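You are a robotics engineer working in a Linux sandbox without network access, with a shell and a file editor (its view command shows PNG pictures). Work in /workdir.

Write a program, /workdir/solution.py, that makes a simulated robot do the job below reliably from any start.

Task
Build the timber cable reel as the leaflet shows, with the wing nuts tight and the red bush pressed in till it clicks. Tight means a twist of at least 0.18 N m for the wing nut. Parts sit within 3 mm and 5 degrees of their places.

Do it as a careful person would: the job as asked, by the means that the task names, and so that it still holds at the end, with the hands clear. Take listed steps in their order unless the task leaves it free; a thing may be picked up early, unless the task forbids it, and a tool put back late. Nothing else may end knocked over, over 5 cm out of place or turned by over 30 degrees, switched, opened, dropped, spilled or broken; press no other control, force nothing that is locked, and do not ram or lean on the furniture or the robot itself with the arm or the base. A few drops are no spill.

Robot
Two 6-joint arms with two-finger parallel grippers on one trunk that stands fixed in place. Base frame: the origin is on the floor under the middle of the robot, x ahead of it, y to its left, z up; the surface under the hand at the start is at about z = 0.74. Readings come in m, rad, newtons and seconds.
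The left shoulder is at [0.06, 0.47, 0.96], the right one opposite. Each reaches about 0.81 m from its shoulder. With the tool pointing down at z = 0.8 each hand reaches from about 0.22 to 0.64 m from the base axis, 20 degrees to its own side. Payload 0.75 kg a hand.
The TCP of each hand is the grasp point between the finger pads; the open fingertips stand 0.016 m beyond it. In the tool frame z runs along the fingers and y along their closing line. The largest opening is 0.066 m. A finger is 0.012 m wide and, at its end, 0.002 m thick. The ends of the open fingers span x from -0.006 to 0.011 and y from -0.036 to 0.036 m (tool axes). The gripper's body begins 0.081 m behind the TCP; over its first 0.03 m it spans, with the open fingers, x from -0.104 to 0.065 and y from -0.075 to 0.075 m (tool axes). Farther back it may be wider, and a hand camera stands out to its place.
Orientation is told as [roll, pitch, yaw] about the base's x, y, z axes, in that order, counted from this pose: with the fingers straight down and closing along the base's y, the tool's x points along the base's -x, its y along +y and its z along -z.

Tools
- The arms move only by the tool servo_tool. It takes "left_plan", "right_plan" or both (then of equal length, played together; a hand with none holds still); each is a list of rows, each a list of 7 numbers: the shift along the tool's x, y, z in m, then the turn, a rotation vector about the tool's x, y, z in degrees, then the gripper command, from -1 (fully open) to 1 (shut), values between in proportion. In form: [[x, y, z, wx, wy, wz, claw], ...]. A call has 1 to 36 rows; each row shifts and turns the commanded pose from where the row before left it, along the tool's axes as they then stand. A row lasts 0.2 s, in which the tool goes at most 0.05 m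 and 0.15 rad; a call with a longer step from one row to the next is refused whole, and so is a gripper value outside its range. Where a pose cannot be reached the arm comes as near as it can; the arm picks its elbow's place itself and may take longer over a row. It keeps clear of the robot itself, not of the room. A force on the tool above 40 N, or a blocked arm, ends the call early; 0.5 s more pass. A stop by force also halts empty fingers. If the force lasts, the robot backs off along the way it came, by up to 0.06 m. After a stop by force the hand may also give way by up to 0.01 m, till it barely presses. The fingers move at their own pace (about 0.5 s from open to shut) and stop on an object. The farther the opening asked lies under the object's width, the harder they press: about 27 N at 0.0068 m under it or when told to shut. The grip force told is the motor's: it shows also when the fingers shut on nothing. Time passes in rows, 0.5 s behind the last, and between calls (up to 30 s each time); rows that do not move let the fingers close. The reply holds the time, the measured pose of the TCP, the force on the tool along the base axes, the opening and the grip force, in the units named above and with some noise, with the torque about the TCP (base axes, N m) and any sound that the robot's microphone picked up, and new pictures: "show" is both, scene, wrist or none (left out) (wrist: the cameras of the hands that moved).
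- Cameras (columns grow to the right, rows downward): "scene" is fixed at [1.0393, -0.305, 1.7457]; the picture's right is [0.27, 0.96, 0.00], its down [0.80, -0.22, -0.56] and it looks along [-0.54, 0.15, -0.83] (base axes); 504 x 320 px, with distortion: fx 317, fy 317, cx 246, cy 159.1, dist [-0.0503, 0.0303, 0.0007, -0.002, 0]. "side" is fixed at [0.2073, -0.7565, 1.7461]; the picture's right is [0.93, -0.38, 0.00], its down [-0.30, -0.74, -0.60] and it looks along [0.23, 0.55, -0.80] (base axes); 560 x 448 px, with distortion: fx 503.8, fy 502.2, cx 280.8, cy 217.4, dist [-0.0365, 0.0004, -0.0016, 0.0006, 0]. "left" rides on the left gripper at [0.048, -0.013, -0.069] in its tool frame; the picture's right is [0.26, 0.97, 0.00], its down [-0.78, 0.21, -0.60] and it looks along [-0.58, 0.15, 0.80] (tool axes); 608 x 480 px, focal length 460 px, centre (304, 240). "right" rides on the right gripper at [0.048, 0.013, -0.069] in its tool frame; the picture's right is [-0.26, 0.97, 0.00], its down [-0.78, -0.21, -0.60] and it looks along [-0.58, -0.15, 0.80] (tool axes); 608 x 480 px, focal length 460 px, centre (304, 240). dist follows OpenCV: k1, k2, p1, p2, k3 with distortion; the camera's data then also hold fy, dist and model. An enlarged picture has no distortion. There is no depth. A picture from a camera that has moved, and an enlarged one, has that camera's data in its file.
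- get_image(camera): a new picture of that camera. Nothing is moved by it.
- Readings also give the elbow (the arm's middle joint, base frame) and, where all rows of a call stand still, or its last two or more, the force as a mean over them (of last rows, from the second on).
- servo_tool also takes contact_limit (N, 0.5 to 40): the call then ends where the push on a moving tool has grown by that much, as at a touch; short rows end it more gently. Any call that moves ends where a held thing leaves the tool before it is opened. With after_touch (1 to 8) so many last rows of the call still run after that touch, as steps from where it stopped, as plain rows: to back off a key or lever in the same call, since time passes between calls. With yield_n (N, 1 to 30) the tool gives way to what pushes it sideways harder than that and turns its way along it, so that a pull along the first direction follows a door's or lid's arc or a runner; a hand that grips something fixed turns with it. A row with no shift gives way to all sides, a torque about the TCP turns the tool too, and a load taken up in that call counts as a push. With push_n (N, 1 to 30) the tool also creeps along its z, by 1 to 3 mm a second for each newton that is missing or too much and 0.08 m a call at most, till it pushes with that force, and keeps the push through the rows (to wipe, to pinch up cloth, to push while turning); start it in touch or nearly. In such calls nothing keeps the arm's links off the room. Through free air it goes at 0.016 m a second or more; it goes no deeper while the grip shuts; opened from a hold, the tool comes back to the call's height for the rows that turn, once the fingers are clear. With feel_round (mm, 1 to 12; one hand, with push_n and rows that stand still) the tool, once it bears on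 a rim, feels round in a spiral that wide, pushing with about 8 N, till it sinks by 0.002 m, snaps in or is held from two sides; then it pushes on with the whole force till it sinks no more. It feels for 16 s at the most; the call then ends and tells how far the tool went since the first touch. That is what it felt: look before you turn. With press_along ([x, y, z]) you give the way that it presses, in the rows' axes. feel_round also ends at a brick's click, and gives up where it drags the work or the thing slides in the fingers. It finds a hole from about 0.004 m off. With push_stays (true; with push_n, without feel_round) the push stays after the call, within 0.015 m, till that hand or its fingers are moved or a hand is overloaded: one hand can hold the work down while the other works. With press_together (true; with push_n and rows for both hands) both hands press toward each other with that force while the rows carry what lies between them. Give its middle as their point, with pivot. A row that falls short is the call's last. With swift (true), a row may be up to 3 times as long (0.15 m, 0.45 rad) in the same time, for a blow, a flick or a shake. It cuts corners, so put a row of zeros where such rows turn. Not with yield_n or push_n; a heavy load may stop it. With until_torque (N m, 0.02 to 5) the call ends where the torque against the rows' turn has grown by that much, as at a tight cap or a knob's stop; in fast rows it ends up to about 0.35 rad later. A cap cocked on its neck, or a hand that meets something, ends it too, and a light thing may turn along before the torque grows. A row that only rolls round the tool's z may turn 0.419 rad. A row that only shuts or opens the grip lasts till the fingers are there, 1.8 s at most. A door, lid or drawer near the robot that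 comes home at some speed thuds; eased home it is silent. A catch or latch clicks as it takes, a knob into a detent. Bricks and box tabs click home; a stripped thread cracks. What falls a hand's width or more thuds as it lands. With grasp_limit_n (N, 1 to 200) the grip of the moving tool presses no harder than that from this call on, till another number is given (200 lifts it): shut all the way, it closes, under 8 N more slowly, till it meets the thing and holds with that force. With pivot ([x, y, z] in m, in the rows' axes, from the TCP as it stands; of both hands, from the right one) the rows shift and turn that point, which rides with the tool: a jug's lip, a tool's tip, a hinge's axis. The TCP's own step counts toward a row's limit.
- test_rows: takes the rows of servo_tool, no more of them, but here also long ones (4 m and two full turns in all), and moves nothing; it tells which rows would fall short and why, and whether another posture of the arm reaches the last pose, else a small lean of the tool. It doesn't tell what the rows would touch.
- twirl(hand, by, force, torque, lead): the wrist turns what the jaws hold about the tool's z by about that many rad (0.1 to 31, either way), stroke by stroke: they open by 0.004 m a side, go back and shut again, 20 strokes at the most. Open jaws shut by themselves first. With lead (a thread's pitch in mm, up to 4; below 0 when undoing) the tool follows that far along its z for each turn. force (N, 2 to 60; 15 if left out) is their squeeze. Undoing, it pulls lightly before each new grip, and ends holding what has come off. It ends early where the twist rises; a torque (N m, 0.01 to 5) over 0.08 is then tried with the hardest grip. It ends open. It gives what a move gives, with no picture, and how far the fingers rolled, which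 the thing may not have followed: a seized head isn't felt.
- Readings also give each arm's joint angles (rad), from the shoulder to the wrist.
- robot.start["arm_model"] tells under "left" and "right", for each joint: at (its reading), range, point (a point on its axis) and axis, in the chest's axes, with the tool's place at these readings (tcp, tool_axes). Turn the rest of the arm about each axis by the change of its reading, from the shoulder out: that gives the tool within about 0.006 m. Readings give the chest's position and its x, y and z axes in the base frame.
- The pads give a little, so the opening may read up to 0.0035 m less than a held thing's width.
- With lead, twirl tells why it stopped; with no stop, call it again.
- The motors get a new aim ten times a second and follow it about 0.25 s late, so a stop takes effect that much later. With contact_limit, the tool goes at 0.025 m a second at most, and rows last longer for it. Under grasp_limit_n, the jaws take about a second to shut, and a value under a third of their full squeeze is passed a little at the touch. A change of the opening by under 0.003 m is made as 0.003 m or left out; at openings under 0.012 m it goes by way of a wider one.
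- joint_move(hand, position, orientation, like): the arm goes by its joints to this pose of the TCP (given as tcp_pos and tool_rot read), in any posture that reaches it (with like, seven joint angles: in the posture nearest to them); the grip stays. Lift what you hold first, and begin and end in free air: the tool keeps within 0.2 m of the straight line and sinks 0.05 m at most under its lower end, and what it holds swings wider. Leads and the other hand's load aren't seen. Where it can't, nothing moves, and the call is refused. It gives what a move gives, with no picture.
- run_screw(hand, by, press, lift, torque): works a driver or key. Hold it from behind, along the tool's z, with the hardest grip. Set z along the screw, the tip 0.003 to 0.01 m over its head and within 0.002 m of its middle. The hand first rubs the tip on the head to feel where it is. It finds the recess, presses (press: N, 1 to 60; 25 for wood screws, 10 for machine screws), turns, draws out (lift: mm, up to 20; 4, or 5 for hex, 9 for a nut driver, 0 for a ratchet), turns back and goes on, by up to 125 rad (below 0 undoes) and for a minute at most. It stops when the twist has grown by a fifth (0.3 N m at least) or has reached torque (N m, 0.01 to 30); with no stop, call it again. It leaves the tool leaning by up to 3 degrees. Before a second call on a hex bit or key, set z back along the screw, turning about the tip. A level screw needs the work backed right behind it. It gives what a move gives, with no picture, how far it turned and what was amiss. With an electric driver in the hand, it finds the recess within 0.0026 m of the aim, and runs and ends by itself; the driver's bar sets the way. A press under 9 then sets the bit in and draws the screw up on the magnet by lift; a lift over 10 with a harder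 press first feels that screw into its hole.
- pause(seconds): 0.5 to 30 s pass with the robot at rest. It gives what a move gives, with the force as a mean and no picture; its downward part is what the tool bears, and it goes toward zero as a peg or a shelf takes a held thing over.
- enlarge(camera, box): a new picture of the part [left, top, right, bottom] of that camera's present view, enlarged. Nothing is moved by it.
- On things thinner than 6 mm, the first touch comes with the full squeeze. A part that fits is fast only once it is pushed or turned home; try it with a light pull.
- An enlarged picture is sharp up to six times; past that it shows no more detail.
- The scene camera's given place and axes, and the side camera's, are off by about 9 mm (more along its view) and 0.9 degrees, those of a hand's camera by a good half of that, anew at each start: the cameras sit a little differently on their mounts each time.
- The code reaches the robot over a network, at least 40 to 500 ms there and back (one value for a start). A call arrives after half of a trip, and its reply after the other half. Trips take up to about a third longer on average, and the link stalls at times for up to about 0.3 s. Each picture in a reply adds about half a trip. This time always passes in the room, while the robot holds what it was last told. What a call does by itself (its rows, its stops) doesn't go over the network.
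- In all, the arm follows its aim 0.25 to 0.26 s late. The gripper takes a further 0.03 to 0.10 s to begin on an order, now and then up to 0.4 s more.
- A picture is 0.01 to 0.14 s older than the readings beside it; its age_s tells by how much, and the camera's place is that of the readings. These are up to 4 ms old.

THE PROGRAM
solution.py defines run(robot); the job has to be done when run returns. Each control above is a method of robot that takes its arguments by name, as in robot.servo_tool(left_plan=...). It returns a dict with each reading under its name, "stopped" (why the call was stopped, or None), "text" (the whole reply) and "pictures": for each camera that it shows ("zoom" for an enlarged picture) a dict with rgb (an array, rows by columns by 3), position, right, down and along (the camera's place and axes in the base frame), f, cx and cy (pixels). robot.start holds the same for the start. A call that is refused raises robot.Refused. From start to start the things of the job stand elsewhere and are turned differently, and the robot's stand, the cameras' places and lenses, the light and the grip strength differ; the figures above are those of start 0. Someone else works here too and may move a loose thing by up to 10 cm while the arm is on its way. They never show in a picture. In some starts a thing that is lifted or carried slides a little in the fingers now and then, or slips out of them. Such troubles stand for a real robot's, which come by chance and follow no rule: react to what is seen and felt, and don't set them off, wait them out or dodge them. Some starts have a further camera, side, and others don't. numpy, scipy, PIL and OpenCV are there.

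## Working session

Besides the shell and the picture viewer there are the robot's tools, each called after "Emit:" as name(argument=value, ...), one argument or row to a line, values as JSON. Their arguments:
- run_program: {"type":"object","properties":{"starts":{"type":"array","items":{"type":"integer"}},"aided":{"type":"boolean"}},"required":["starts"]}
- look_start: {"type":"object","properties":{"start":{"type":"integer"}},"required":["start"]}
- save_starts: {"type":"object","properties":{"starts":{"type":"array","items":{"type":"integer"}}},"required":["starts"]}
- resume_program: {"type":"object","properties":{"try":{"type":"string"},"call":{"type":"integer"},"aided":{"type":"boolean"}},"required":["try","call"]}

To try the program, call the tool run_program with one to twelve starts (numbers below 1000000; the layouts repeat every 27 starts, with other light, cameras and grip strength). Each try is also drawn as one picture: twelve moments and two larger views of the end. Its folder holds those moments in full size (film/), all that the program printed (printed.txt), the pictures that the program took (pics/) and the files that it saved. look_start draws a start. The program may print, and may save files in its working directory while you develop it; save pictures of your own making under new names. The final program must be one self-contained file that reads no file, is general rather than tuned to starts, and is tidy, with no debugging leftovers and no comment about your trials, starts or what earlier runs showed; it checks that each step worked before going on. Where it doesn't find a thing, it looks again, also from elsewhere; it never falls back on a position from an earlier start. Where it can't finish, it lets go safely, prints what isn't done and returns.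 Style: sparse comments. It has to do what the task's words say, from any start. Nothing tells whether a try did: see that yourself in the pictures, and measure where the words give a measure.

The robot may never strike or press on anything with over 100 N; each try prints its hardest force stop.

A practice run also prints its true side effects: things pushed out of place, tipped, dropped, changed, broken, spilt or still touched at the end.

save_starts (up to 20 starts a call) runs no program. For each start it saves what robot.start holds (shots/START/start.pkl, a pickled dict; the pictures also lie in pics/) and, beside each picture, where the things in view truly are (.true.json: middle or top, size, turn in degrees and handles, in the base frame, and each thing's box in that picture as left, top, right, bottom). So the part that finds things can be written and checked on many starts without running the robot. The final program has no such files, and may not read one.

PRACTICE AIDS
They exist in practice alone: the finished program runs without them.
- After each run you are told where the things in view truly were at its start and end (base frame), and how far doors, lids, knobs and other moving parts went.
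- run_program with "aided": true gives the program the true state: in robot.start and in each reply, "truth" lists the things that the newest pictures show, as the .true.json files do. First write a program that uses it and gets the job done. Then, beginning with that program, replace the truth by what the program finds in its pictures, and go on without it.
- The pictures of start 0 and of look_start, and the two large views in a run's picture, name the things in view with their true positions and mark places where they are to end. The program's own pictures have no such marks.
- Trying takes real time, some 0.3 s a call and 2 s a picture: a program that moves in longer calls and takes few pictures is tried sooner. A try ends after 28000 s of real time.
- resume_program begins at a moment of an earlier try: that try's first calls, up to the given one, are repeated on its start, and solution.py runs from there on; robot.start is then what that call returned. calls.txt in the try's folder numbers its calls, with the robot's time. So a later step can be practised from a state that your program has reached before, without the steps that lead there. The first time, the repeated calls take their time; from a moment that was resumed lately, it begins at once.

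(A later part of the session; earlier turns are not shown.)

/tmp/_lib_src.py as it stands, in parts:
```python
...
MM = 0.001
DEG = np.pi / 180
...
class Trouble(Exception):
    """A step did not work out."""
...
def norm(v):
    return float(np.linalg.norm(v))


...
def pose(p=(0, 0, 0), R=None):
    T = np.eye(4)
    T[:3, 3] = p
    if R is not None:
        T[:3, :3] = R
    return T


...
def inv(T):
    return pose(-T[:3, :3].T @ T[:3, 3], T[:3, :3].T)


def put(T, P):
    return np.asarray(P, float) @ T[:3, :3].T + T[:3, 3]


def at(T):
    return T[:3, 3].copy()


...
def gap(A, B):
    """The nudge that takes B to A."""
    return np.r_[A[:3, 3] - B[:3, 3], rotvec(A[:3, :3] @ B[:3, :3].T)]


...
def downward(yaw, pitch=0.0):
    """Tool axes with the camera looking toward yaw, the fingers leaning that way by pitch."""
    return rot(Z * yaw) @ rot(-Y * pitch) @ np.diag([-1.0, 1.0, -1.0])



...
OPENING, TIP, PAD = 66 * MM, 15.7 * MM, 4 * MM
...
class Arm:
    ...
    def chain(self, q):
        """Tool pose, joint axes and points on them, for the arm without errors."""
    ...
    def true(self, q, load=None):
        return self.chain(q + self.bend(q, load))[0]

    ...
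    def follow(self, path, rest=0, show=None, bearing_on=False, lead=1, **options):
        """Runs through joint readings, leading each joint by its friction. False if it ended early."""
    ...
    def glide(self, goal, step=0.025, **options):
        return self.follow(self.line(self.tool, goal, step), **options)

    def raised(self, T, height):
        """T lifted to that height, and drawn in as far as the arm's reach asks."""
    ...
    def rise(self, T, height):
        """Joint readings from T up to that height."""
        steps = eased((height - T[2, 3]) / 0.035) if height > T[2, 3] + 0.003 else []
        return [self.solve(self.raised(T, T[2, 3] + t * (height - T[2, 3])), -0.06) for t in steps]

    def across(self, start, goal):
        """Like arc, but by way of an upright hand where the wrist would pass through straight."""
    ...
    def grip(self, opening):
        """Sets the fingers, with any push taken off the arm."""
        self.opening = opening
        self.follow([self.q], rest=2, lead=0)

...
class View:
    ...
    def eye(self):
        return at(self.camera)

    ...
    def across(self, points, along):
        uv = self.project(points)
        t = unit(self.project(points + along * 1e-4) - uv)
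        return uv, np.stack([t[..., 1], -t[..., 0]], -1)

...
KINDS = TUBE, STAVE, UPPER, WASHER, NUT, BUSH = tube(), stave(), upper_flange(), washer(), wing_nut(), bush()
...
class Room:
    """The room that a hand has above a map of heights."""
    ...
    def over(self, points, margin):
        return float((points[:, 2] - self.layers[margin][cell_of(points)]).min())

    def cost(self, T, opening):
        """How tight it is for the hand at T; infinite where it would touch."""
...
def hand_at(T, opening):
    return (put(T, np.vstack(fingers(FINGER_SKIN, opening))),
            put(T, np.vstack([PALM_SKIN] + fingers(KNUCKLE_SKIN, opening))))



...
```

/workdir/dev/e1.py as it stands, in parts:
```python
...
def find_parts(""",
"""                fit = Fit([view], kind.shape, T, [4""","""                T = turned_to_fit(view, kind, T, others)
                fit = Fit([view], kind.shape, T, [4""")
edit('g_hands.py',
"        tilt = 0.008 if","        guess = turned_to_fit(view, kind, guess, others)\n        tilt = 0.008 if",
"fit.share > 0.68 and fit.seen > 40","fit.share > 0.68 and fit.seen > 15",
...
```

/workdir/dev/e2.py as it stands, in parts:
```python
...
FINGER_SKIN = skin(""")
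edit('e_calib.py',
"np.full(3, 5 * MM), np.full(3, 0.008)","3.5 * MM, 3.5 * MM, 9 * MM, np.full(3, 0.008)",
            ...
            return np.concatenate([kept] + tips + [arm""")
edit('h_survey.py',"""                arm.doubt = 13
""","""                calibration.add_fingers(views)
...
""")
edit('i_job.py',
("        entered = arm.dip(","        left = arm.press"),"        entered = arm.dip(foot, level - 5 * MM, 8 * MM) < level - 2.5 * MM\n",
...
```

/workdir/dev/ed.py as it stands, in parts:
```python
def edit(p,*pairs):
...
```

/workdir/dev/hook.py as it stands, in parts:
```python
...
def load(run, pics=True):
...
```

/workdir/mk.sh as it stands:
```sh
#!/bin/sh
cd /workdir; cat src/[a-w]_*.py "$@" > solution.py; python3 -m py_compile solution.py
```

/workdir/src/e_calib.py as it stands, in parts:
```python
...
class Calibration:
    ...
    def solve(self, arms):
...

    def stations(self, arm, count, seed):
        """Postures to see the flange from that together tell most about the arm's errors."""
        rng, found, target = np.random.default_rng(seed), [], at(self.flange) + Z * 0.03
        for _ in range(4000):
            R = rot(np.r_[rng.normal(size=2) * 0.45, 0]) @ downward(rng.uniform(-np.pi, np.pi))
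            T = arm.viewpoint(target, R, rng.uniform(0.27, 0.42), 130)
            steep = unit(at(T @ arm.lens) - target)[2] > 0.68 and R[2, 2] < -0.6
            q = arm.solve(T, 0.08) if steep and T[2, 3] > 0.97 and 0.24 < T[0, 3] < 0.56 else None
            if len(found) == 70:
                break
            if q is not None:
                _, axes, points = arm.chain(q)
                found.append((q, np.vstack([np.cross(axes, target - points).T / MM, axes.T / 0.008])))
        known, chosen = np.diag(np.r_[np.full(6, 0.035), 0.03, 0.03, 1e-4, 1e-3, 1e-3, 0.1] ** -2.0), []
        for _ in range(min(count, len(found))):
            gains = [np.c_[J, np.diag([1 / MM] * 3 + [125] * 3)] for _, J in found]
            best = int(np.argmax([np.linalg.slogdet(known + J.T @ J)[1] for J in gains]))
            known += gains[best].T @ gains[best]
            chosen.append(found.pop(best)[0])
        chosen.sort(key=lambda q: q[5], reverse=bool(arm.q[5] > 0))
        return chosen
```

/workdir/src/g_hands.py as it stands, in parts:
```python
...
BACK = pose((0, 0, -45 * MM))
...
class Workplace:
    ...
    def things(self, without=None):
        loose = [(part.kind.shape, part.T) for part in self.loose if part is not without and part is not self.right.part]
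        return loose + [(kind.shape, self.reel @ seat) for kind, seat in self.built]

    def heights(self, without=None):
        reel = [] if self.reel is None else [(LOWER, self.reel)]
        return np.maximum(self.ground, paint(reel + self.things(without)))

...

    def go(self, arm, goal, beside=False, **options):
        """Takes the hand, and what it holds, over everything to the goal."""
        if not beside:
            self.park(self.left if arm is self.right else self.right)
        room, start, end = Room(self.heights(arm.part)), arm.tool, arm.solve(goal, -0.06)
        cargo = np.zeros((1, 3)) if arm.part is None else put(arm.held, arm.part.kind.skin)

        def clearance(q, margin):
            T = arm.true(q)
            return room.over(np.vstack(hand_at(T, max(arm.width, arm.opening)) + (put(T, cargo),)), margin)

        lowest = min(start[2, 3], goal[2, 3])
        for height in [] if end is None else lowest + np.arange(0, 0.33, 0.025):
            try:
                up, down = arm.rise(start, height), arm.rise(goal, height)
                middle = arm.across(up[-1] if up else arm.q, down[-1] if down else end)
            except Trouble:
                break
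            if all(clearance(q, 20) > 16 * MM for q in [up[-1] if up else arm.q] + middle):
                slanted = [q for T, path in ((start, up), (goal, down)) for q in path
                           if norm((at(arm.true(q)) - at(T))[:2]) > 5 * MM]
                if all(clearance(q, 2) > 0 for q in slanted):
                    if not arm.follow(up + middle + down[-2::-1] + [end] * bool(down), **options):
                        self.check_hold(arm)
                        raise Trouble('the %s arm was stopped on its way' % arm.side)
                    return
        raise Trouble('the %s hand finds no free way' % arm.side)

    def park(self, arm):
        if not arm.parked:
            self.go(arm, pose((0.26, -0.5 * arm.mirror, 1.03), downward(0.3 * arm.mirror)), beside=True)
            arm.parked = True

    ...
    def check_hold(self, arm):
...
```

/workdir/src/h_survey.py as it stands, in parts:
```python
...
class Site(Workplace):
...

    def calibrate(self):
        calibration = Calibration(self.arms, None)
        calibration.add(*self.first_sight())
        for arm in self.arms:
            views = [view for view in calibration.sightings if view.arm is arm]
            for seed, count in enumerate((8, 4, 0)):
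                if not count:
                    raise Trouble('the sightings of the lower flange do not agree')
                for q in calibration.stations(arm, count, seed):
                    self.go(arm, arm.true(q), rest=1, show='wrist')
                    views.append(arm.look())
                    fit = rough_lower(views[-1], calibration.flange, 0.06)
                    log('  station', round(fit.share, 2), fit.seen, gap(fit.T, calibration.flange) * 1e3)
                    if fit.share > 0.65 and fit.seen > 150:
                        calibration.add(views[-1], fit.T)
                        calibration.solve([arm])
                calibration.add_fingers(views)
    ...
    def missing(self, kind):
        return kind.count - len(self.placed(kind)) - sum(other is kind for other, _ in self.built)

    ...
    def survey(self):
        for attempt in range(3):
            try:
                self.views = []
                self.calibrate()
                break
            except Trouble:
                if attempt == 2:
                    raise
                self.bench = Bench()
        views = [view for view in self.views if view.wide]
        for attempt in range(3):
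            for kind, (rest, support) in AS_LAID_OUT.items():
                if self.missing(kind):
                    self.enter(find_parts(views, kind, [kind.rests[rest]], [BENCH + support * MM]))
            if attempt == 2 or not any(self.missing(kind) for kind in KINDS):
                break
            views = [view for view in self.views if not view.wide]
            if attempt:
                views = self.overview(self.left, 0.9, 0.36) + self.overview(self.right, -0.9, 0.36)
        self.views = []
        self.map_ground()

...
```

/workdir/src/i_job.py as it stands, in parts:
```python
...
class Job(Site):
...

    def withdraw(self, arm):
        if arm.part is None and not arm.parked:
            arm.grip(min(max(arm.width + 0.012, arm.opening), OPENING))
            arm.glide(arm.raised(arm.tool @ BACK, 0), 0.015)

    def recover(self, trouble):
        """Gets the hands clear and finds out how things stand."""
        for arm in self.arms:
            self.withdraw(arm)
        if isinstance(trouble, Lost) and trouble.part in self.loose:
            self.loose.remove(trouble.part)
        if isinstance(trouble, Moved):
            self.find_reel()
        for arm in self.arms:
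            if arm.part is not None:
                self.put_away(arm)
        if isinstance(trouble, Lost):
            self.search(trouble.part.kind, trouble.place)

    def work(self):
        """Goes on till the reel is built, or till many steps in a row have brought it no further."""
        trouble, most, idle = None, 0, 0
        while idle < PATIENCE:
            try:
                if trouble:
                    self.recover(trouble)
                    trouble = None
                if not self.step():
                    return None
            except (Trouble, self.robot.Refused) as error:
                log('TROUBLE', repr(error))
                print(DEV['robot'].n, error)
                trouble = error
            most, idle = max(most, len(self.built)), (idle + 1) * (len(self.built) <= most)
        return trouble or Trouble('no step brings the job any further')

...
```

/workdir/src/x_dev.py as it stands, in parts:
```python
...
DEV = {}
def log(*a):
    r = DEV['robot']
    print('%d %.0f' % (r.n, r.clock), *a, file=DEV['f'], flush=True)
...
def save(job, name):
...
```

```bash
cd /workdir/dev; python3 - <<'EOF'
from ed import edit
edit('g_hands.py',
("    def go(self, arm, goal, beside=False","    def park(self"),
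'''    def route(self, arm, goal, margin):
        """Joint readings that take the hand, and what it holds, over everything to the goal; or None."""
        room, start, end = Room(self.heights(arm.part)), arm.tool, arm.solve(goal, -0.06)
        cargo = np.zeros((1, 3)) if arm.part is None else put(arm.held, arm.part.kind.skin)

        def clearance(q, margin):
            T = arm.true(q)
            return room.over(np.vstack(hand_at(T, max(arm.width, arm.opening)) + (put(T, cargo),)), margin)

        for height in [] if end is None else min(start[2, 3], goal[2, 3]) + np.arange(0, 0.33, 0.025):
            with contextlib.suppress(Trouble):
                up, down = arm.rise(start, height), arm.rise(goal, height)
                middle = arm.across(up[-1] if up else arm.q, down[-1] if down else end)
                drawn_in = [(q, min(clearance(foot, 2), 0)) for foot, path in ((arm.q, up), (end, down)) for q in path
                            if norm((at(arm.true(q)) - at(arm.true(foot)))[:2]) > 5 * MM]
                if all(clearance(q, margin) > 0.8 * margin * MM for q in [up[-1] if up else arm.q] + middle):
                    if all(clearance(q, 2) > least for q, least in drawn_in):
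                        return up + middle + down[-2::-1] + [end] * bool(down)

    def go(self, arm, goal, beside=False, **options):
        if not beside:
            self.park(self.left if arm is self.right else self.right)
        path = self.route(arm, goal, 20) or self.route(arm, goal, 10)
        if path is None:
            raise Trouble('the %s hand finds no free way' % arm.side)
        if not arm.follow(path, **options):
            self.check_hold(arm)
            raise Trouble('the %s arm was stopped on its way' % arm.side)

''')
edit('e_calib.py',
"def stations(self, arm, count, seed):","def stations(self, arm, room, count, seed):",
"            if q is not None:\n                _, axes","            if q is not None and room.cost(T, OPENING) == 0:\n                _, axes")
edit('h_survey.py',
"calibration.stations(arm, count, seed)","calibration.stations(arm, Room(self.ground), count, seed + 3 * attempt)",
"    def calibrate(self):","    def calibrate(self, attempt):",
"                self.calibrate()\n","                self.calibrate(attempt)\n")
edit('i_job.py',
"                print(DEV['robot'].n, error)\n","",
("    def withdraw(self, arm):","    def recover("),
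'''    def withdraw(self, arm):
        """Opens an empty hand and draws it back, if it is among things."""
        if arm.part is None and Room(self.heights()).over(np.vstack(hand_at(arm.tool, arm.width)), 10) < 0.02:
            arm.grip(min(max(arm.width + 0.012, arm.opening), OPENING))
            with contextlib.suppress(Trouble):
                arm.glide(arm.raised(arm.tool @ BACK, 0), 0.015)

''')
EOF
cat > ../src/y_exp.py <<'EOF'
def experiment(job):
    import re
    robot=job.robot
    job.survey()
    save(job, 'ck/%04d_survey.pkl' % robot.n)
    print([(k.name, job.missing(k)) for k in KINDS if job.missing(k)])
    if abs(job.reel[0,3]-0.452)<0.02 and abs(job.reel[1,3]+0.087)<0.02:
        arm=job.right
        job.park(job.left); arm.parked=False; job.park(arm)
        T0=arm.chain(arm.q+arm.slack)[0]
        def row(A,B):
            d=gap(inv(A)@B,np.eye(4)); return [float(v) for v in np.r_[d[:3],d[3:]/DEG]]+[-1.0]
        for y in (0.0,-0.12,-0.3,-0.7):
          for yaw in (0,1.57,2.9) if y>-.2 else (0,):
            for z in (0.76,0.78,0.8,0.82,0.85,0.88,0.92,0.97):
                Ps=[T0,pose((0.4,y*.5-.2,1.0),downward(yaw/2)),pose((0.36,y,0.95),downward(yaw)),pose((0.34,y,z),downward(yaw))]+[pose((x,y,z),downward(yaw)) for x in np.arange(0.30,0.1,-0.01)]
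                t=robot.test_rows(right_plan=[row(a,b) for a,b in zip(Ps,Ps[1:])])['text']
                log('probe',y,yaw,z,t[:330].replace('\n',' | '))
EOF
cd ..; ./mk.sh src/x_dev.py src/y_exp.py; python3 - <<'EOF'
import json
d=json.load(open('/workdir/shots/0/pics/000_scene.true.json')); print([t['centre'] for t in (d if isinstance(d,list) else d['things']) if 'lower' in t['name']])
EOF
```

```text
[[0.445, -0.088, 0.803]]
```

Emit:
run_program(
  starts=[27,28,29,30,31,32,33,34,35,36,37,38],
  aided=true,
)

```text
start 27: the program ran to its end; ended at 117 s after 35 calls; force stops 0; side effects: none; picture: runs/024_start27/film.png
truly, at the start (base frame, m): lower flange middle [0.445, -0.088, 0.803], turned -9.0 degrees; spindle tube middle [0.594, -0.295, 0.797], turned -57.0 degrees; upper flange middle [0.575, -0.482, 0.756], turned -167.0 degrees; stave middle [0.485, 0.107, 0.796], turned -90.0 degrees; stave middle [0.485, 0.159, 0.796], turned -90.0 degrees; stave middle [0.485, 0.211, 0.796], turned -90.0 degrees; stave middle [0.485, 0.263, 0.796], turned -90.0 degrees; stave middle [0.58, 0.107, 0.796], turned -90.0 degrees; stave middle [0.58, 0.159, 0.796], turned -90.0 degrees; stave middle [0.58, 0.211, 0.796], turned -90.0 degrees; stave middle [0.58, 0.263, 0.796], turned -90.0 degrees; thick washer middle [0.325, 0.095, 0.758], turned -90.0 degrees; thick washer middle [0.325, 0.155, 0.758], turned -90.0 degrees; thick washer middle [0.325, 0.215, 0.758], turned -90.0 degrees; thick washer middle [0.325, 0.275, 0.758], turned -90.0 degrees; wing nut middle [0.301, 0.355, 0.748], turned 60.0 degrees
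truly, at the end (base frame, m): lower flange middle [0.445, -0.088, 0.803], turned -9.0 degrees; spindle tube middle [0.594, -0.295, 0.797], turned -57.0 degrees; upper flange middle [0.575, -0.482, 0.756], turned -167.0 degrees; stave middle [0.485, 0.107, 0.796], turned -90.0 degrees; stave middle [0.485, 0.159, 0.796], turned -90.0 degrees; stave middle [0.485, 0.211, 0.796], turned -90.0 degrees; stave middle [0.485, 0.263, 0.796], turned -90.0 degrees; stave middle [0.58, 0.107, 0.796], turned -90.0 degrees; stave middle [0.58, 0.159, 0.796], turned -90.0 degrees; stave middle [0.58, 0.211, 0.796], turned -90.0 degrees; stave middle [0.58, 0.263, 0.796], turned -90.0 degrees; thick washer middle [0.325, 0.095, 0.758], turned -90.0 degrees; thick washer middle [0.325, 0.155, 0.758], turned -90.0 degrees; thick washer middle [0.325, 0.215, 0.758], turned -90.0 degrees; thick washer middle [0.325, 0.275, 0.758], turned -90.0 degrees; wing nut middle [0.301, 0.355, 0.748], turned 60.0 degrees
b, 'ck/%04d_survey.pkl' % robot.n)
    ~~~~^^^^^^^^^^^^^^^^^^^^^^^^^^^^^^^^^^^^^
  File "solution.py", line 2264, in save
    with gzip.open(name, 'wb', 1) as f: P(f, 2).dump(job)
                                        ~~~~~~~~~~~~^^^^^
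AttributeError: Can't get local object 'run.<locals>.stepped'

built 0 calls 35 pics 35 cpu 131 clock 116.5

start 28: the program ran to its end; ended at 115 s after 35 calls; force stops 0; side effects: none; picture: runs/024_start28/film.png
truly, at the start (base frame, m): lower flange middle [0.362, -0.129, 0.803], turned 6.0 degrees; spindle tube middle [0.592, -0.309, 0.797], turned -75.0 degrees; upper flange middle [0.457, -0.491, 0.756], turned 14.0 degrees; stave middle [0.435, 0.057, 0.796], turned -90.0 degrees; stave middle [0.435, 0.109, 0.796], turned -90.0 degrees; stave middle [0.435, 0.161, 0.796], turned -90.0 degrees; stave middle [0.435, 0.213, 0.796], turned -90.0 degrees; stave middle [0.53, 0.057, 0.796], turned -90.0 degrees; stave middle [0.53, 0.109, 0.796], turned -90.0 degrees; stave middle [0.53, 0.161, 0.796], turned -90.0 degrees; stave middle [0.53, 0.213, 0.796], turned -90.0 degrees; thick washer middle [0.275, 0.045, 0.758], turned -90.0 degrees; thick washer middle [0.275, 0.105, 0.758], turned -90.0 degrees; thick washer middle [0.275, 0.165, 0.758], turned -90.0 degrees; thick washer middle [0.275, 0.225, 0.758], turned -90.0 degrees; wing nut middle [0.468, 0.292, 0.748], turned 108.0 degrees
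truly, at the end (base frame, m): lower flange middle [0.362, -0.129, 0.803], turned 6.0 degrees; spindle tube middle [0.592, -0.309, 0.797], turned -75.0 degrees; upper flange middle [0.457, -0.491, 0.756], turned 14.0 degrees; stave middle [0.435, 0.057, 0.796], turned -90.0 degrees; stave middle [0.435, 0.109, 0.796], turned -90.0 degrees; stave middle [0.435, 0.161, 0.796], turned -90.0 degrees; stave middle [0.435, 0.213, 0.796], turned -90.0 degrees; stave middle [0.53, 0.057, 0.796], turned -90.0 degrees; stave middle [0.53, 0.109, 0.796], turned -90.0 degrees; stave middle [0.53, 0.161, 0.796], turned -90.0 degrees; stave middle [0.53, 0.213, 0.796], turned -90.0 degrees; thick washer middle [0.275, 0.045, 0.758], turned -90.0 degrees; thick washer middle [0.275, 0.105, 0.758], turned -90.0 degrees; thick washer middle [0.275, 0.165, 0.758], turned -90.0 degrees; thick washer middle [0.275, 0.225, 0.758], turned -90.0 degrees; wing nut middle [0.468, 0.292, 0.748], turned 108.0 degrees
b, 'ck/%04d_survey.pkl' % robot.n)
    ~~~~^^^^^^^^^^^^^^^^^^^^^^^^^^^^^^^^^^^^^
  File "solution.py", line 2264, in save
    with gzip.open(name, 'wb', 1) as f: P(f, 2).dump(job)
                                        ~~~~~~~~~~~~^^^^^
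AttributeError: Can't get local object 'run.<locals>.stepped'

built 0 calls 35 pics 35 cpu 121 clock 115.1

start 29: the program did not end by itself; ended at 106 s after 34 calls; force stops 0; side effects: none; picture: runs/024_start29/film.png
truly, at the start (base frame, m): lower flange middle [0.457, -0.185, 0.803], turned -98.0 degrees; spindle tube middle [0.483, -0.374, 0.797], turned -107.0 degrees; upper flange middle [0.397, -0.571, 0.756], turned 63.0 degrees; stave middle [0.435, 0.007, 0.796], turned -90.0 degrees; stave middle [0.435, 0.059, 0.796], turned -90.0 degrees; stave middle [0.435, 0.111, 0.796], turned -90.0 degrees; stave middle [0.435, 0.163, 0.796], turned -90.0 degrees; stave middle [0.53, 0.007, 0.796], turned -90.0 degrees; stave middle [0.53, 0.059, 0.796], turned -90.0 degrees; stave middle [0.53, 0.111, 0.796], turned -90.0 degrees; stave middle [0.53, 0.163, 0.796], turned -90.0 degrees; thick washer middle [0.275, -0.005, 0.758], turned -90.0 degrees; thick washer middle [0.275, 0.055, 0.758], turned -90.0 degrees; thick washer middle [0.275, 0.115, 0.758], turned -90.0 degrees; thick washer middle [0.275, 0.175, 0.758], turned -90.0 degrees; wing nut middle [0.233, 0.238, 0.748], turned 57.0 degrees
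truly, at the end (base frame, m): lower flange middle [0.457, -0.185, 0.803], turned -98.0 degrees; spindle tube middle [0.483, -0.374, 0.797], turned -107.0 degrees; upper flange middle [0.397, -0.571, 0.756], turned 63.0 degrees; stave middle [0.435, 0.007, 0.796], turned -90.0 degrees; stave middle [0.435, 0.059, 0.796], turned -90.0 degrees; stave middle [0.435, 0.111, 0.796], turned -90.0 degrees; stave middle [0.435, 0.163, 0.796], turned -90.0 degrees; stave middle [0.53, 0.007, 0.796], turned -90.0 degrees; stave middle [0.53, 0.059, 0.796], turned -90.0 degrees; stave middle [0.53, 0.111, 0.796], turned -90.0 degrees; stave middle [0.53, 0.163, 0.796], turned -90.0 degrees; thick washer middle [0.275, -0.005, 0.758], turned -90.0 degrees; thick washer middle [0.275, 0.055, 0.758], turned -90.0 degrees; thick washer middle [0.275, 0.115, 0.758], turned -90.0 degrees; thick washer middle [0.275, 0.175, 0.758], turned -90.0 degrees; wing nut middle [0.233, 0.238, 0.748], turned 57.0 degrees

start 30: the program ran to its end; ended at 115 s after 34 calls; force stops 0; side effects: none; picture: runs/024_start30/film.png
truly, at the start (base frame, m): lower flange middle [0.567, -0.13, 0.803], turned -95.0 degrees; spindle tube middle [0.604, -0.306, 0.797], turned -102.0 degrees; upper flange middle [0.524, -0.478, 0.756], turned -81.0 degrees; stave middle [0.535, 0.057, 0.796], turned -90.0 degrees; stave middle [0.535, 0.109, 0.796], turned -90.0 degrees; stave middle [0.535, 0.161, 0.796], turned -90.0 degrees; stave middle [0.535, 0.213, 0.796], turned -90.0 degrees; stave middle [0.63, 0.057, 0.796], turned -90.0 degrees; stave middle [0.63, 0.109, 0.796], turned -90.0 degrees; stave middle [0.63, 0.161, 0.796], turned -90.0 degrees; stave middle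 [0.63, 0.213, 0.796], turned -90.0 degrees; thick washer middle [0.375, 0.045, 0.758], turned -90.0 degrees; thick washer middle [0.375, 0.105, 0.758], turned -90.0 degrees; thick washer middle [0.375, 0.165, 0.758], turned -90.0 degrees; thick washer middle [0.375, 0.225, 0.758], turned -90.0 degrees; wing nut middle [0.44, 0.211, 0.756], turned 143.0 degrees
truly, at the end (base frame, m): lower flange middle [0.567, -0.13, 0.803], turned -95.0 degrees; spindle tube middle [0.604, -0.306, 0.797], turned -102.0 degrees; upper flange middle [0.524, -0.478, 0.756], turned -81.0 degrees; stave middle [0.535, 0.057, 0.796], turned -90.0 degrees; stave middle [0.535, 0.109, 0.796], turned -90.0 degrees; stave middle [0.535, 0.161, 0.796], turned -90.0 degrees; stave middle [0.535, 0.213, 0.796], turned -90.0 degrees; stave middle [0.63, 0.057, 0.796], turned -90.0 degrees; stave middle [0.63, 0.109, 0.796], turned -90.0 degrees; stave middle [0.63, 0.161, 0.796], turned -90.0 degrees; stave middle [0.63, 0.213, 0.796], turned -90.0 degrees; thick washer middle [0.375, 0.045, 0.758], turned -90.0 degrees; thick washer middle [0.375, 0.105, 0.758], turned -90.0 degrees; thick washer middle [0.375, 0.165, 0.758], turned -90.0 degrees; thick washer middle [0.375, 0.225, 0.758], turned -90.0 degrees; wing nut middle [0.44, 0.211, 0.756], turned 143.0 degrees
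b, 'ck/%04d_survey.pkl' % robot.n)
    ~~~~^^^^^^^^^^^^^^^^^^^^^^^^^^^^^^^^^^^^^
  File "solution.py", line 2264, in save
    with gzip.open(name, 'wb', 1) as f: P(f, 2).dump(job)
                                        ~~~~~~~~~~~~^^^^^
AttributeError: Can't get local object 'run.<locals>.stepped'

built 0 calls 34 pics 35 cpu 128 clock 114.6

start 31: the program ran to its end; ended at 232 s after 52 calls; force stops 0; side effects: none; picture: runs/024_start31/film.png
truly, at the start (base frame, m): lower flange middle [0.455, -0.069, 0.803], turned -92.0 degrees; spindle tube middle [0.525, -0.25, 0.797], turned -87.0 degrees; upper flange middle [0.431, -0.45, 0.756], turned 88.0 degrees; stave middle [0.485, 0.107, 0.796], turned -90.0 degrees; stave middle [0.485, 0.159, 0.796], turned -90.0 degrees; stave middle [0.485, 0.211, 0.796], turned -90.0 degrees; stave middle [0.485, 0.263, 0.796], turned -90.0 degrees; stave middle [0.58, 0.107, 0.796], turned -90.0 degrees; stave middle [0.58, 0.159, 0.796], turned -90.0 degrees; stave middle [0.58, 0.211, 0.796], turned -90.0 degrees; stave middle [0.58, 0.263, 0.796], turned -90.0 degrees; thick washer middle [0.325, 0.095, 0.758], turned -90.0 degrees; thick washer middle [0.325, 0.155, 0.758], turned -90.0 degrees; thick washer middle [0.325, 0.215, 0.758], turned -90.0 degrees; thick washer middle [0.325, 0.275, 0.758], turned -90.0 degrees; wing nut middle [0.353, -0.279, 0.748], turned -71.0 degrees
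truly, at the end (base frame, m): lower flange middle [0.455, -0.069, 0.803], turned -92.0 degrees; spindle tube middle [0.525, -0.25, 0.797], turned -87.0 degrees; upper flange middle [0.431, -0.45, 0.756], turned 88.0 degrees; stave middle [0.485, 0.107, 0.796], turned -90.0 degrees; stave middle [0.485, 0.159, 0.796], turned -90.0 degrees; stave middle [0.485, 0.211, 0.796], turned -90.0 degrees; stave middle [0.485, 0.263, 0.796], turned -90.0 degrees; stave middle [0.58, 0.107, 0.796], turned -90.0 degrees; stave middle [0.58, 0.159, 0.796], turned -90.0 degrees; stave middle [0.58, 0.211, 0.796], turned -90.0 degrees; stave middle [0.58, 0.263, 0.796], turned -90.0 degrees; thick washer middle [0.325, 0.095, 0.758], turned -90.0 degrees; thick washer middle [0.325, 0.155, 0.758], turned -90.0 degrees; thick washer middle [0.325, 0.215, 0.758], turned -90.0 degrees; thick washer middle [0.325, 0.275, 0.758], turned -90.0 degrees; wing nut middle [0.353, -0.279, 0.748], turned -71.0 degrees
b, 'ck/%04d_survey.pkl' % robot.n)
    ~~~~^^^^^^^^^^^^^^^^^^^^^^^^^^^^^^^^^^^^^
  File "solution.py", line 2264, in save
    with gzip.open(name, 'wb', 1) as f: P(f, 2).dump(job)
                                        ~~~~~~~~~~~~^^^^^
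AttributeError: Can't get local object 'run.<locals>.stepped'

built 0 calls 52 pics 51 cpu 132 clock 232.3

start 32: the program did not end by itself; ended at 120 s after 34 calls; force stops 0; side effects: none; picture: runs/024_start32/film.png
truly, at the start (base frame, m): lower flange middle [0.483, -0.142, 0.803], turned -85.0 degrees; spindle tube middle [0.596, -0.313, 0.797], turned -103.0 degrees; upper flange middle [0.54, -0.539, 0.756], turned -21.0 degrees; stave middle [0.485, 0.057, 0.796], turned -90.0 degrees; stave middle [0.485, 0.109, 0.796], turned -90.0 degrees; stave middle [0.485, 0.161, 0.796], turned -90.0 degrees; stave middle [0.485, 0.213, 0.796], turned -90.0 degrees; stave middle [0.58, 0.057, 0.796], turned -90.0 degrees; stave middle [0.58, 0.109, 0.796], turned -90.0 degrees; stave middle [0.58, 0.161, 0.796], turned -90.0 degrees; stave middle [0.58, 0.213, 0.796], turned -90.0 degrees; thick washer middle [0.325, 0.045, 0.758], turned -90.0 degrees; thick washer middle [0.325, 0.105, 0.758], turned -90.0 degrees; thick washer middle [0.325, 0.165, 0.758], turned -90.0 degrees; thick washer middle [0.325, 0.225, 0.758], turned -90.0 degrees; wing nut middle [0.313, -0.02, 0.748], turned 172.0 degrees
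truly, at the end (base frame, m): lower flange middle [0.483, -0.142, 0.803], turned -85.0 degrees; spindle tube middle [0.596, -0.313, 0.797], turned -103.0 degrees; upper flange middle [0.54, -0.539, 0.756], turned -21.0 degrees; stave middle [0.485, 0.057, 0.796], turned -90.0 degrees; stave middle [0.485, 0.109, 0.796], turned -90.0 degrees; stave middle [0.485, 0.161, 0.796], turned -90.0 degrees; stave middle [0.485, 0.213, 0.796], turned -90.0 degrees; stave middle [0.58, 0.057, 0.796], turned -90.0 degrees; stave middle [0.58, 0.109, 0.796], turned -90.0 degrees; stave middle [0.58, 0.161, 0.796], turned -90.0 degrees; stave middle [0.58, 0.213, 0.796], turned -90.0 degrees; thick washer middle [0.325, 0.045, 0.758], turned -90.0 degrees; thick washer middle [0.325, 0.105, 0.758], turned -90.0 degrees; thick washer middle [0.325, 0.165, 0.758], turned -90.0 degrees; thick washer middle [0.325, 0.225, 0.758], turned -90.0 degrees; wing nut middle [0.313, -0.02, 0.748], turned 172.0 degrees

start 33: the program ran to its end; ended at 176 s after 35 calls; force stops 0; side effects: none; picture: runs/024_start33/film.png
truly, at the start (base frame, m): lower flange middle [0.375, -0.053, 0.803], turned 179.0 degrees; spindle tube middle [0.542, -0.159, 0.797], turned -68.0 degrees; upper flange middle [0.383, -0.382, 0.756], turned -102.0 degrees; stave middle [0.435, 0.157, 0.796], turned -90.0 degrees; stave middle [0.435, 0.209, 0.796], turned -90.0 degrees; stave middle [0.435, 0.261, 0.796], turned -90.0 degrees; stave middle [0.435, 0.313, 0.796], turned -90.0 degrees; stave middle [0.53, 0.157, 0.796], turned -90.0 degrees; stave middle [0.53, 0.209, 0.796], turned -90.0 degrees; stave middle [0.53, 0.261, 0.796], turned -90.0 degrees; stave middle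 [0.53, 0.313, 0.796], turned -90.0 degrees; thick washer middle [0.275, 0.145, 0.758], turned -90.0 degrees; thick washer middle [0.275, 0.205, 0.758], turned -90.0 degrees; thick washer middle [0.275, 0.265, 0.758], turned -90.0 degrees; thick washer middle [0.275, 0.325, 0.758], turned -90.0 degrees; wing nut middle [0.562, 0.38, 0.748], turned -147.0 degrees
truly, at the end (base frame, m): lower flange middle [0.375, -0.053, 0.803], turned 179.0 degrees; spindle tube middle [0.542, -0.159, 0.797], turned -68.0 degrees; upper flange middle [0.383, -0.382, 0.756], turned -102.0 degrees; stave middle [0.435, 0.157, 0.796], turned -90.0 degrees; stave middle [0.435, 0.209, 0.796], turned -90.0 degrees; stave middle [0.435, 0.261, 0.796], turned -90.0 degrees; stave middle [0.435, 0.313, 0.796], turned -90.0 degrees; stave middle [0.53, 0.157, 0.796], turned -90.0 degrees; stave middle [0.53, 0.209, 0.796], turned -90.0 degrees; stave middle [0.53, 0.261, 0.796], turned -90.0 degrees; stave middle [0.53, 0.313, 0.796], turned -90.0 degrees; thick washer middle [0.275, 0.145, 0.758], turned -90.0 degrees; thick washer middle [0.275, 0.205, 0.758], turned -90.0 degrees; thick washer middle [0.275, 0.265, 0.758], turned -90.0 degrees; thick washer middle [0.275, 0.325, 0.758], turned -90.0 degrees; wing nut middle [0.562, 0.38, 0.748], turned -147.0 degrees
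b, 'ck/%04d_survey.pkl' % robot.n)
    ~~~~^^^^^^^^^^^^^^^^^^^^^^^^^^^^^^^^^^^^^
  File "solution.py", line 2264, in save
    with gzip.open(name, 'wb', 1) as f: P(f, 2).dump(job)
                                        ~~~~~~~~~~~~^^^^^
AttributeError: Can't get local object 'run.<locals>.stepped'

built 0 calls 35 pics 35 cpu 120 clock 175.9

start 34: the program ran to its end; ended at 182 s after 34 calls; force stops 0; side effects: none; picture: runs/024_start34/film.png
truly, at the start (base frame, m): lower flange middle [0.439, -0.16, 0.803], turned -88.0 degrees; spindle tube middle [0.484, -0.394, 0.797], turned -103.0 degrees; upper flange middle [0.452, -0.564, 0.756], turned -89.0 degrees; stave middle [0.435, 0.057, 0.796], turned -90.0 degrees; stave middle [0.435, 0.109, 0.796], turned -90.0 degrees; stave middle [0.435, 0.161, 0.796], turned -90.0 degrees; stave middle [0.435, 0.213, 0.796], turned -90.0 degrees; stave middle [0.53, 0.057, 0.796], turned -90.0 degrees; stave middle [0.53, 0.109, 0.796], turned -90.0 degrees; stave middle [0.53, 0.161, 0.796], turned -90.0 degrees; stave middle [0.53, 0.213, 0.796], turned -90.0 degrees; thick washer middle [0.275, 0.045, 0.758], turned -90.0 degrees; thick washer middle [0.275, 0.105, 0.758], turned -90.0 degrees; thick washer middle [0.275, 0.165, 0.758], turned -90.0 degrees; thick washer middle [0.275, 0.225, 0.758], turned -90.0 degrees; wing nut middle [0.432, 0.007, 0.748], turned 84.0 degrees
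truly, at the end (base frame, m): lower flange middle [0.439, -0.16, 0.803], turned -88.0 degrees; spindle tube middle [0.484, -0.394, 0.797], turned -103.0 degrees; upper flange middle [0.452, -0.564, 0.756], turned -89.0 degrees; stave middle [0.435, 0.057, 0.796], turned -90.0 degrees; stave middle [0.435, 0.109, 0.796], turned -90.0 degrees; stave middle [0.435, 0.161, 0.796], turned -90.0 degrees; stave middle [0.435, 0.213, 0.796], turned -90.0 degrees; stave middle [0.53, 0.057, 0.796], turned -90.0 degrees; stave middle [0.53, 0.109, 0.796], turned -90.0 degrees; stave middle [0.53, 0.161, 0.796], turned -90.0 degrees; stave middle [0.53, 0.213, 0.796], turned -90.0 degrees; thick washer middle [0.275, 0.045, 0.758], turned -90.0 degrees; thick washer middle [0.275, 0.105, 0.758], turned -90.0 degrees; thick washer middle [0.275, 0.165, 0.758], turned -90.0 degrees; thick washer middle [0.275, 0.225, 0.758], turned -90.0 degrees; wing nut middle [0.432, 0.007, 0.748], turned 84.0 degrees
b, 'ck/%04d_survey.pkl' % robot.n)
    ~~~~^^^^^^^^^^^^^^^^^^^^^^^^^^^^^^^^^^^^^
  File "solution.py", line 2264, in save
    with gzip.open(name, 'wb', 1) as f: P(f, 2).dump(job)
                                        ~~~~~~~~~~~~^^^^^
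AttributeError: Can't get local object 'run.<locals>.stepped'

built 0 calls 34 pics 35 cpu 122 clock 181.6

start 35: the program ran to its end; ended at 170 s after 35 calls; force stops 0; side effects: none; picture: runs/024_start35/film.png
truly, at the start (base frame, m): lower flange middle [0.466, -0.104, 0.803], turned -91.0 degrees; spindle tube middle [0.521, -0.289, 0.797], turned -82.0 degrees; upper flange middle [0.45, -0.467, 0.756], turned 175.0 degrees; stave middle [0.485, 0.107, 0.796], turned -90.0 degrees; stave middle [0.485, 0.159, 0.796], turned -90.0 degrees; stave middle [0.485, 0.211, 0.796], turned -90.0 degrees; stave middle [0.485, 0.263, 0.796], turned -90.0 degrees; stave middle [0.58, 0.107, 0.796], turned -90.0 degrees; stave middle [0.58, 0.159, 0.796], turned -90.0 degrees; stave middle [0.58, 0.211, 0.796], turned -90.0 degrees; stave middle [0.58, 0.263, 0.796], turned -90.0 degrees; thick washer middle [0.325, 0.095, 0.758], turned -90.0 degrees; thick washer middle [0.325, 0.155, 0.758], turned -90.0 degrees; thick washer middle [0.325, 0.215, 0.758], turned -90.0 degrees; thick washer middle [0.325, 0.275, 0.758], turned -90.0 degrees; wing nut middle [0.388, 0.141, 0.756], turned -80.0 degrees
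truly, at the end (base frame, m): lower flange middle [0.466, -0.104, 0.803], turned -91.0 degrees; spindle tube middle [0.521, -0.289, 0.797], turned -82.0 degrees; upper flange middle [0.45, -0.467, 0.756], turned 175.0 degrees; stave middle [0.485, 0.107, 0.796], turned -90.0 degrees; stave middle [0.485, 0.159, 0.796], turned -90.0 degrees; stave middle [0.485, 0.211, 0.796], turned -90.0 degrees; stave middle [0.485, 0.263, 0.796], turned -90.0 degrees; stave middle [0.58, 0.107, 0.796], turned -90.0 degrees; stave middle [0.58, 0.159, 0.796], turned -90.0 degrees; stave middle [0.58, 0.211, 0.796], turned -90.0 degrees; stave middle [0.58, 0.263, 0.796], turned -90.0 degrees; thick washer middle [0.325, 0.095, 0.758], turned -90.0 degrees; thick washer middle [0.325, 0.155, 0.758], turned -90.0 degrees; thick washer middle [0.325, 0.215, 0.758], turned -90.0 degrees; thick washer middle [0.325, 0.275, 0.758], turned -90.0 degrees; wing nut middle [0.388, 0.141, 0.756], turned -80.0 degrees
b, 'ck/%04d_survey.pkl' % robot.n)
    ~~~~^^^^^^^^^^^^^^^^^^^^^^^^^^^^^^^^^^^^^
  File "solution.py", line 2264, in save
    with gzip.open(name, 'wb', 1) as f: P(f, 2).dump(job)
                                        ~~~~~~~~~~~~^^^^^
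AttributeError: Can't get local object 'run.<locals>.stepped'

built 0 calls 35 pics 35 cpu 123 clock 170.0

start 36: the program ran to its end; ended at 116 s after 35 calls; force stops 0; side effects: none; picture: runs/024_start36/film.png
truly, at the start (base frame, m): lower flange middle [0.48, -0.1, 0.803], turned -90.0 degrees; spindle tube middle [0.629, -0.286, 0.797], turned -72.0 degrees; upper flange middle [0.447, -0.385, 0.756], turned -92.0 degrees; stave middle [0.485, 0.107, 0.796], turned -90.0 degrees; stave middle [0.485, 0.159, 0.796], turned -90.0 degrees; stave middle [0.485, 0.211, 0.796], turned -90.0 degrees; stave middle [0.485, 0.263, 0.796], turned -90.0 degrees; stave middle [0.58, 0.107, 0.796], turned -90.0 degrees; stave middle [0.58, 0.159, 0.796], turned -90.0 degrees; stave middle [0.58, 0.211, 0.796], turned -90.0 degrees; stave middle [0.58, 0.263, 0.796], turned -90.0 degrees; thick washer middle [0.325, 0.095, 0.758], turned -90.0 degrees; thick washer middle [0.325, 0.155, 0.758], turned -90.0 degrees; thick washer middle [0.325, 0.215, 0.758], turned -90.0 degrees; thick washer middle [0.325, 0.275, 0.758], turned -90.0 degrees; wing nut middle [0.391, 0.348, 0.748], turned -114.0 degrees
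truly, at the end (base frame, m): lower flange middle [0.48, -0.1, 0.803], turned -90.0 degrees; spindle tube middle [0.629, -0.286, 0.797], turned -72.0 degrees; upper flange middle [0.447, -0.385, 0.756], turned -92.0 degrees; stave middle [0.485, 0.107, 0.796], turned -90.0 degrees; stave middle [0.485, 0.159, 0.796], turned -90.0 degrees; stave middle [0.485, 0.211, 0.796], turned -90.0 degrees; stave middle [0.485, 0.263, 0.796], turned -90.0 degrees; stave middle [0.58, 0.107, 0.796], turned -90.0 degrees; stave middle [0.58, 0.159, 0.796], turned -90.0 degrees; stave middle [0.58, 0.211, 0.796], turned -90.0 degrees; stave middle [0.58, 0.263, 0.796], turned -90.0 degrees; thick washer middle [0.325, 0.095, 0.758], turned -90.0 degrees; thick washer middle [0.325, 0.155, 0.758], turned -90.0 degrees; thick washer middle [0.325, 0.215, 0.758], turned -90.0 degrees; thick washer middle [0.325, 0.275, 0.758], turned -90.0 degrees; wing nut middle [0.391, 0.348, 0.748], turned -114.0 degrees
b, 'ck/%04d_survey.pkl' % robot.n)
    ~~~~^^^^^^^^^^^^^^^^^^^^^^^^^^^^^^^^^^^^^
  File "solution.py", line 2264, in save
    with gzip.open(name, 'wb', 1) as f: P(f, 2).dump(job)
                                        ~~~~~~~~~~~~^^^^^
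AttributeError: Can't get local object 'run.<locals>.stepped'

built 0 calls 35 pics 35 cpu 120 clock 116.2

start 37: the program ran to its end; ended at 121 s after 34 calls; force stops 0; side effects: none; picture: runs/024_start37/film.png
truly, at the start (base frame, m): lower flange middle [0.434, -0.147, 0.803], turned -91.0 degrees; spindle tube middle [0.569, -0.332, 0.797], turned -78.0 degrees; upper flange middle [0.507, -0.575, 0.756], turned -52.0 degrees; stave middle [0.435, 0.057, 0.796], turned -90.0 degrees; stave middle [0.435, 0.109, 0.796], turned -90.0 degrees; stave middle [0.435, 0.161, 0.796], turned -90.0 degrees; stave middle [0.435, 0.213, 0.796], turned -90.0 degrees; stave middle [0.53, 0.057, 0.796], turned -90.0 degrees; stave middle [0.53, 0.109, 0.796], turned -90.0 degrees; stave middle [0.53, 0.161, 0.796], turned -90.0 degrees; stave middle [0.53, 0.213, 0.796], turned -90.0 degrees; thick washer middle [0.275, 0.045, 0.758], turned -90.0 degrees; thick washer middle [0.275, 0.105, 0.758], turned -90.0 degrees; thick washer middle [0.275, 0.165, 0.758], turned -90.0 degrees; thick washer middle [0.275, 0.225, 0.758], turned -90.0 degrees; wing nut middle [0.6, -0.069, 0.748], turned 68.0 degrees
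truly, at the end (base frame, m): lower flange middle [0.434, -0.147, 0.803], turned -91.0 degrees; spindle tube middle [0.569, -0.332, 0.797], turned -78.0 degrees; upper flange middle [0.507, -0.575, 0.756], turned -52.0 degrees; stave middle [0.435, 0.057, 0.796], turned -90.0 degrees; stave middle [0.435, 0.109, 0.796], turned -90.0 degrees; stave middle [0.435, 0.161, 0.796], turned -90.0 degrees; stave middle [0.435, 0.213, 0.796], turned -90.0 degrees; stave middle [0.53, 0.057, 0.796], turned -90.0 degrees; stave middle [0.53, 0.109, 0.796], turned -90.0 degrees; stave middle [0.53, 0.161, 0.796], turned -90.0 degrees; stave middle [0.53, 0.213, 0.796], turned -90.0 degrees; thick washer middle [0.275, 0.045, 0.758], turned -90.0 degrees; thick washer middle [0.275, 0.105, 0.758], turned -90.0 degrees; thick washer middle [0.275, 0.165, 0.758], turned -90.0 degrees; thick washer middle [0.275, 0.225, 0.758], turned -90.0 degrees; wing nut middle [0.6, -0.069, 0.748], turned 68.0 degrees
b, 'ck/%04d_survey.pkl' % robot.n)
    ~~~~^^^^^^^^^^^^^^^^^^^^^^^^^^^^^^^^^^^^^
  File "solution.py", line 2264, in save
    with gzip.open(name, 'wb', 1) as f: P(f, 2).dump(job)
                                        ~~~~~~~~~~~~^^^^^
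AttributeError: Can't get local object 'run.<locals>.stepped'

built 0 calls 34 pics 35 cpu 129 clock 120.2

start 38: the program ran to its end; ended at 159 s after 35 calls; force stops 0; side effects: none; picture: runs/024_start38/film.png
truly, at the start (base frame, m): lower flange middle [0.43, -0.114, 0.803], turned 179.0 degrees; spindle tube middle [0.591, -0.218, 0.797], turned -53.0 degrees; upper flange middle [0.595, -0.518, 0.756], turned -178.0 degrees; stave middle [0.485, 0.107, 0.796], turned -90.0 degrees; stave middle [0.485, 0.159, 0.796], turned -90.0 degrees; stave middle [0.485, 0.211, 0.796], turned -90.0 degrees; stave middle [0.485, 0.263, 0.796], turned -90.0 degrees; stave middle [0.58, 0.107, 0.796], turned -90.0 degrees; stave middle [0.58, 0.159, 0.796], turned -90.0 degrees; stave middle [0.58, 0.211, 0.796], turned -90.0 degrees; stave middle [0.58, 0.263, 0.796], turned -90.0 degrees; thick washer middle [0.325, 0.095, 0.758], turned -90.0 degrees; thick washer middle [0.325, 0.155, 0.758], turned -90.0 degrees; thick washer middle [0.325, 0.215, 0.758], turned -90.0 degrees; thick washer middle [0.325, 0.275, 0.758], turned -90.0 degrees; wing nut middle [0.408, 0.397, 0.748], turned -52.0 degrees
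truly, at the end (base frame, m): lower flange middle [0.43, -0.114, 0.803], turned 179.0 degrees; spindle tube middle [0.591, -0.218, 0.797], turned -53.0 degrees; upper flange middle [0.595, -0.518, 0.756], turned -178.0 degrees; stave middle [0.485, 0.107, 0.796], turned -90.0 degrees; stave middle [0.485, 0.159, 0.796], turned -90.0 degrees; stave middle [0.485, 0.211, 0.796], turned -90.0 degrees; stave middle [0.485, 0.263, 0.796], turned -90.0 degrees; stave middle [0.58, 0.107, 0.796], turned -90.0 degrees; stave middle [0.58, 0.159, 0.796], turned -90.0 degrees; stave middle [0.58, 0.211, 0.796], turned -90.0 degrees; stave middle [0.58, 0.263, 0.796], turned -90.0 degrees; thick washer middle [0.325, 0.095, 0.758], turned -90.0 degrees; thick washer middle [0.325, 0.155, 0.758], turned -90.0 degrees; thick washer middle [0.325, 0.215, 0.758], turned -90.0 degrees; thick washer middle [0.325, 0.275, 0.758], turned -90.0 degrees; wing nut middle [0.408, 0.397, 0.748], turned -52.0 degrees
b, 'ck/%04d_survey.pkl' % robot.n)
    ~~~~^^^^^^^^^^^^^^^^^^^^^^^^^^^^^^^^^^^^^
  File "solution.py", line 2264, in save
    with gzip.open(name, 'wb', 1) as f: P(f, 2).dump(job)
                                        ~~~~~~~~~~~~^^^^^
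AttributeError: Can't get local object 'run.<locals>.stepped'

built 0 calls 35 pics 35 cpu 127 clock 159.3
```

```bash
cd /workdir; for s in 29 32; do cat runs/024_start$s/printed.txt | tail -5; tail -2 runs/024_start$s/dbg.txt | cut -c1-150; done; dmesg 2>/dev/null | tail -5; free -m; nproc; ls runs/024_start27/pics | head -5; ls runs/024_start27/pics | wc -l; for s in 27 28 30 31 33 34 35 36 37 38; do echo $s $(grep "True$" runs/024_start$s/dbg.txt | awk '{print $4}' | sort | uniq -c | tr '\n' ' '); done
```

```text
28 88 calibrated left 8 [2.9 2.2 2.3 2.8 3.4 2.9 4.1 3.3] [  5.   19.7 -23.3  18.9  21.9 -55.3  -1.3  -0.3  10.4   1.1 -10.4  -6.7  -1.1  -1.  -10.8  
34 106   found tube 0.81 [ 490.5 -373.   797. ] 0 True
34 120   found washer 0.74 [328.8 103.2 758. ] 0 True
34 120   found washer 0.73 [329.1 163.  758. ] 0 True
               total        used        free      shared  buff/cache   available
Mem:            3984         309        3730          13         137        3675
Swap:              0           0           0
2
000_left.json
000_left.png
000_right.json
000_right.png
000_scene.json
70
27 1 bush 11 stave 1 tube 1 upper 4 washer 4 wing
28 1 bush 9 stave 1 tube 1 upper 4 washer 4 wing
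30 1 bush 11 stave 1 tube 1 upper 4 washer 4 wing
31 1 bush 9 stave 1 tube 1 upper 4 washer 5 wing
33 1 bush 8 stave 1 tube 1 upper 4 washer 4 wing
34 1 bush 10 stave 1 tube 1 upper 4 washer 4 wing
35 1 bush 9 stave 1 tube 1 upper 4 washer 4 wing
36 1 bush 9 stave 1 tube 1 upper 4 washer 4 wing
37 1 bush 8 stave 1 tube 1 upper 4 washer 4 wing
38 1 bush 8 stave 1 tube 1 upper 4 washer 4 wing
```

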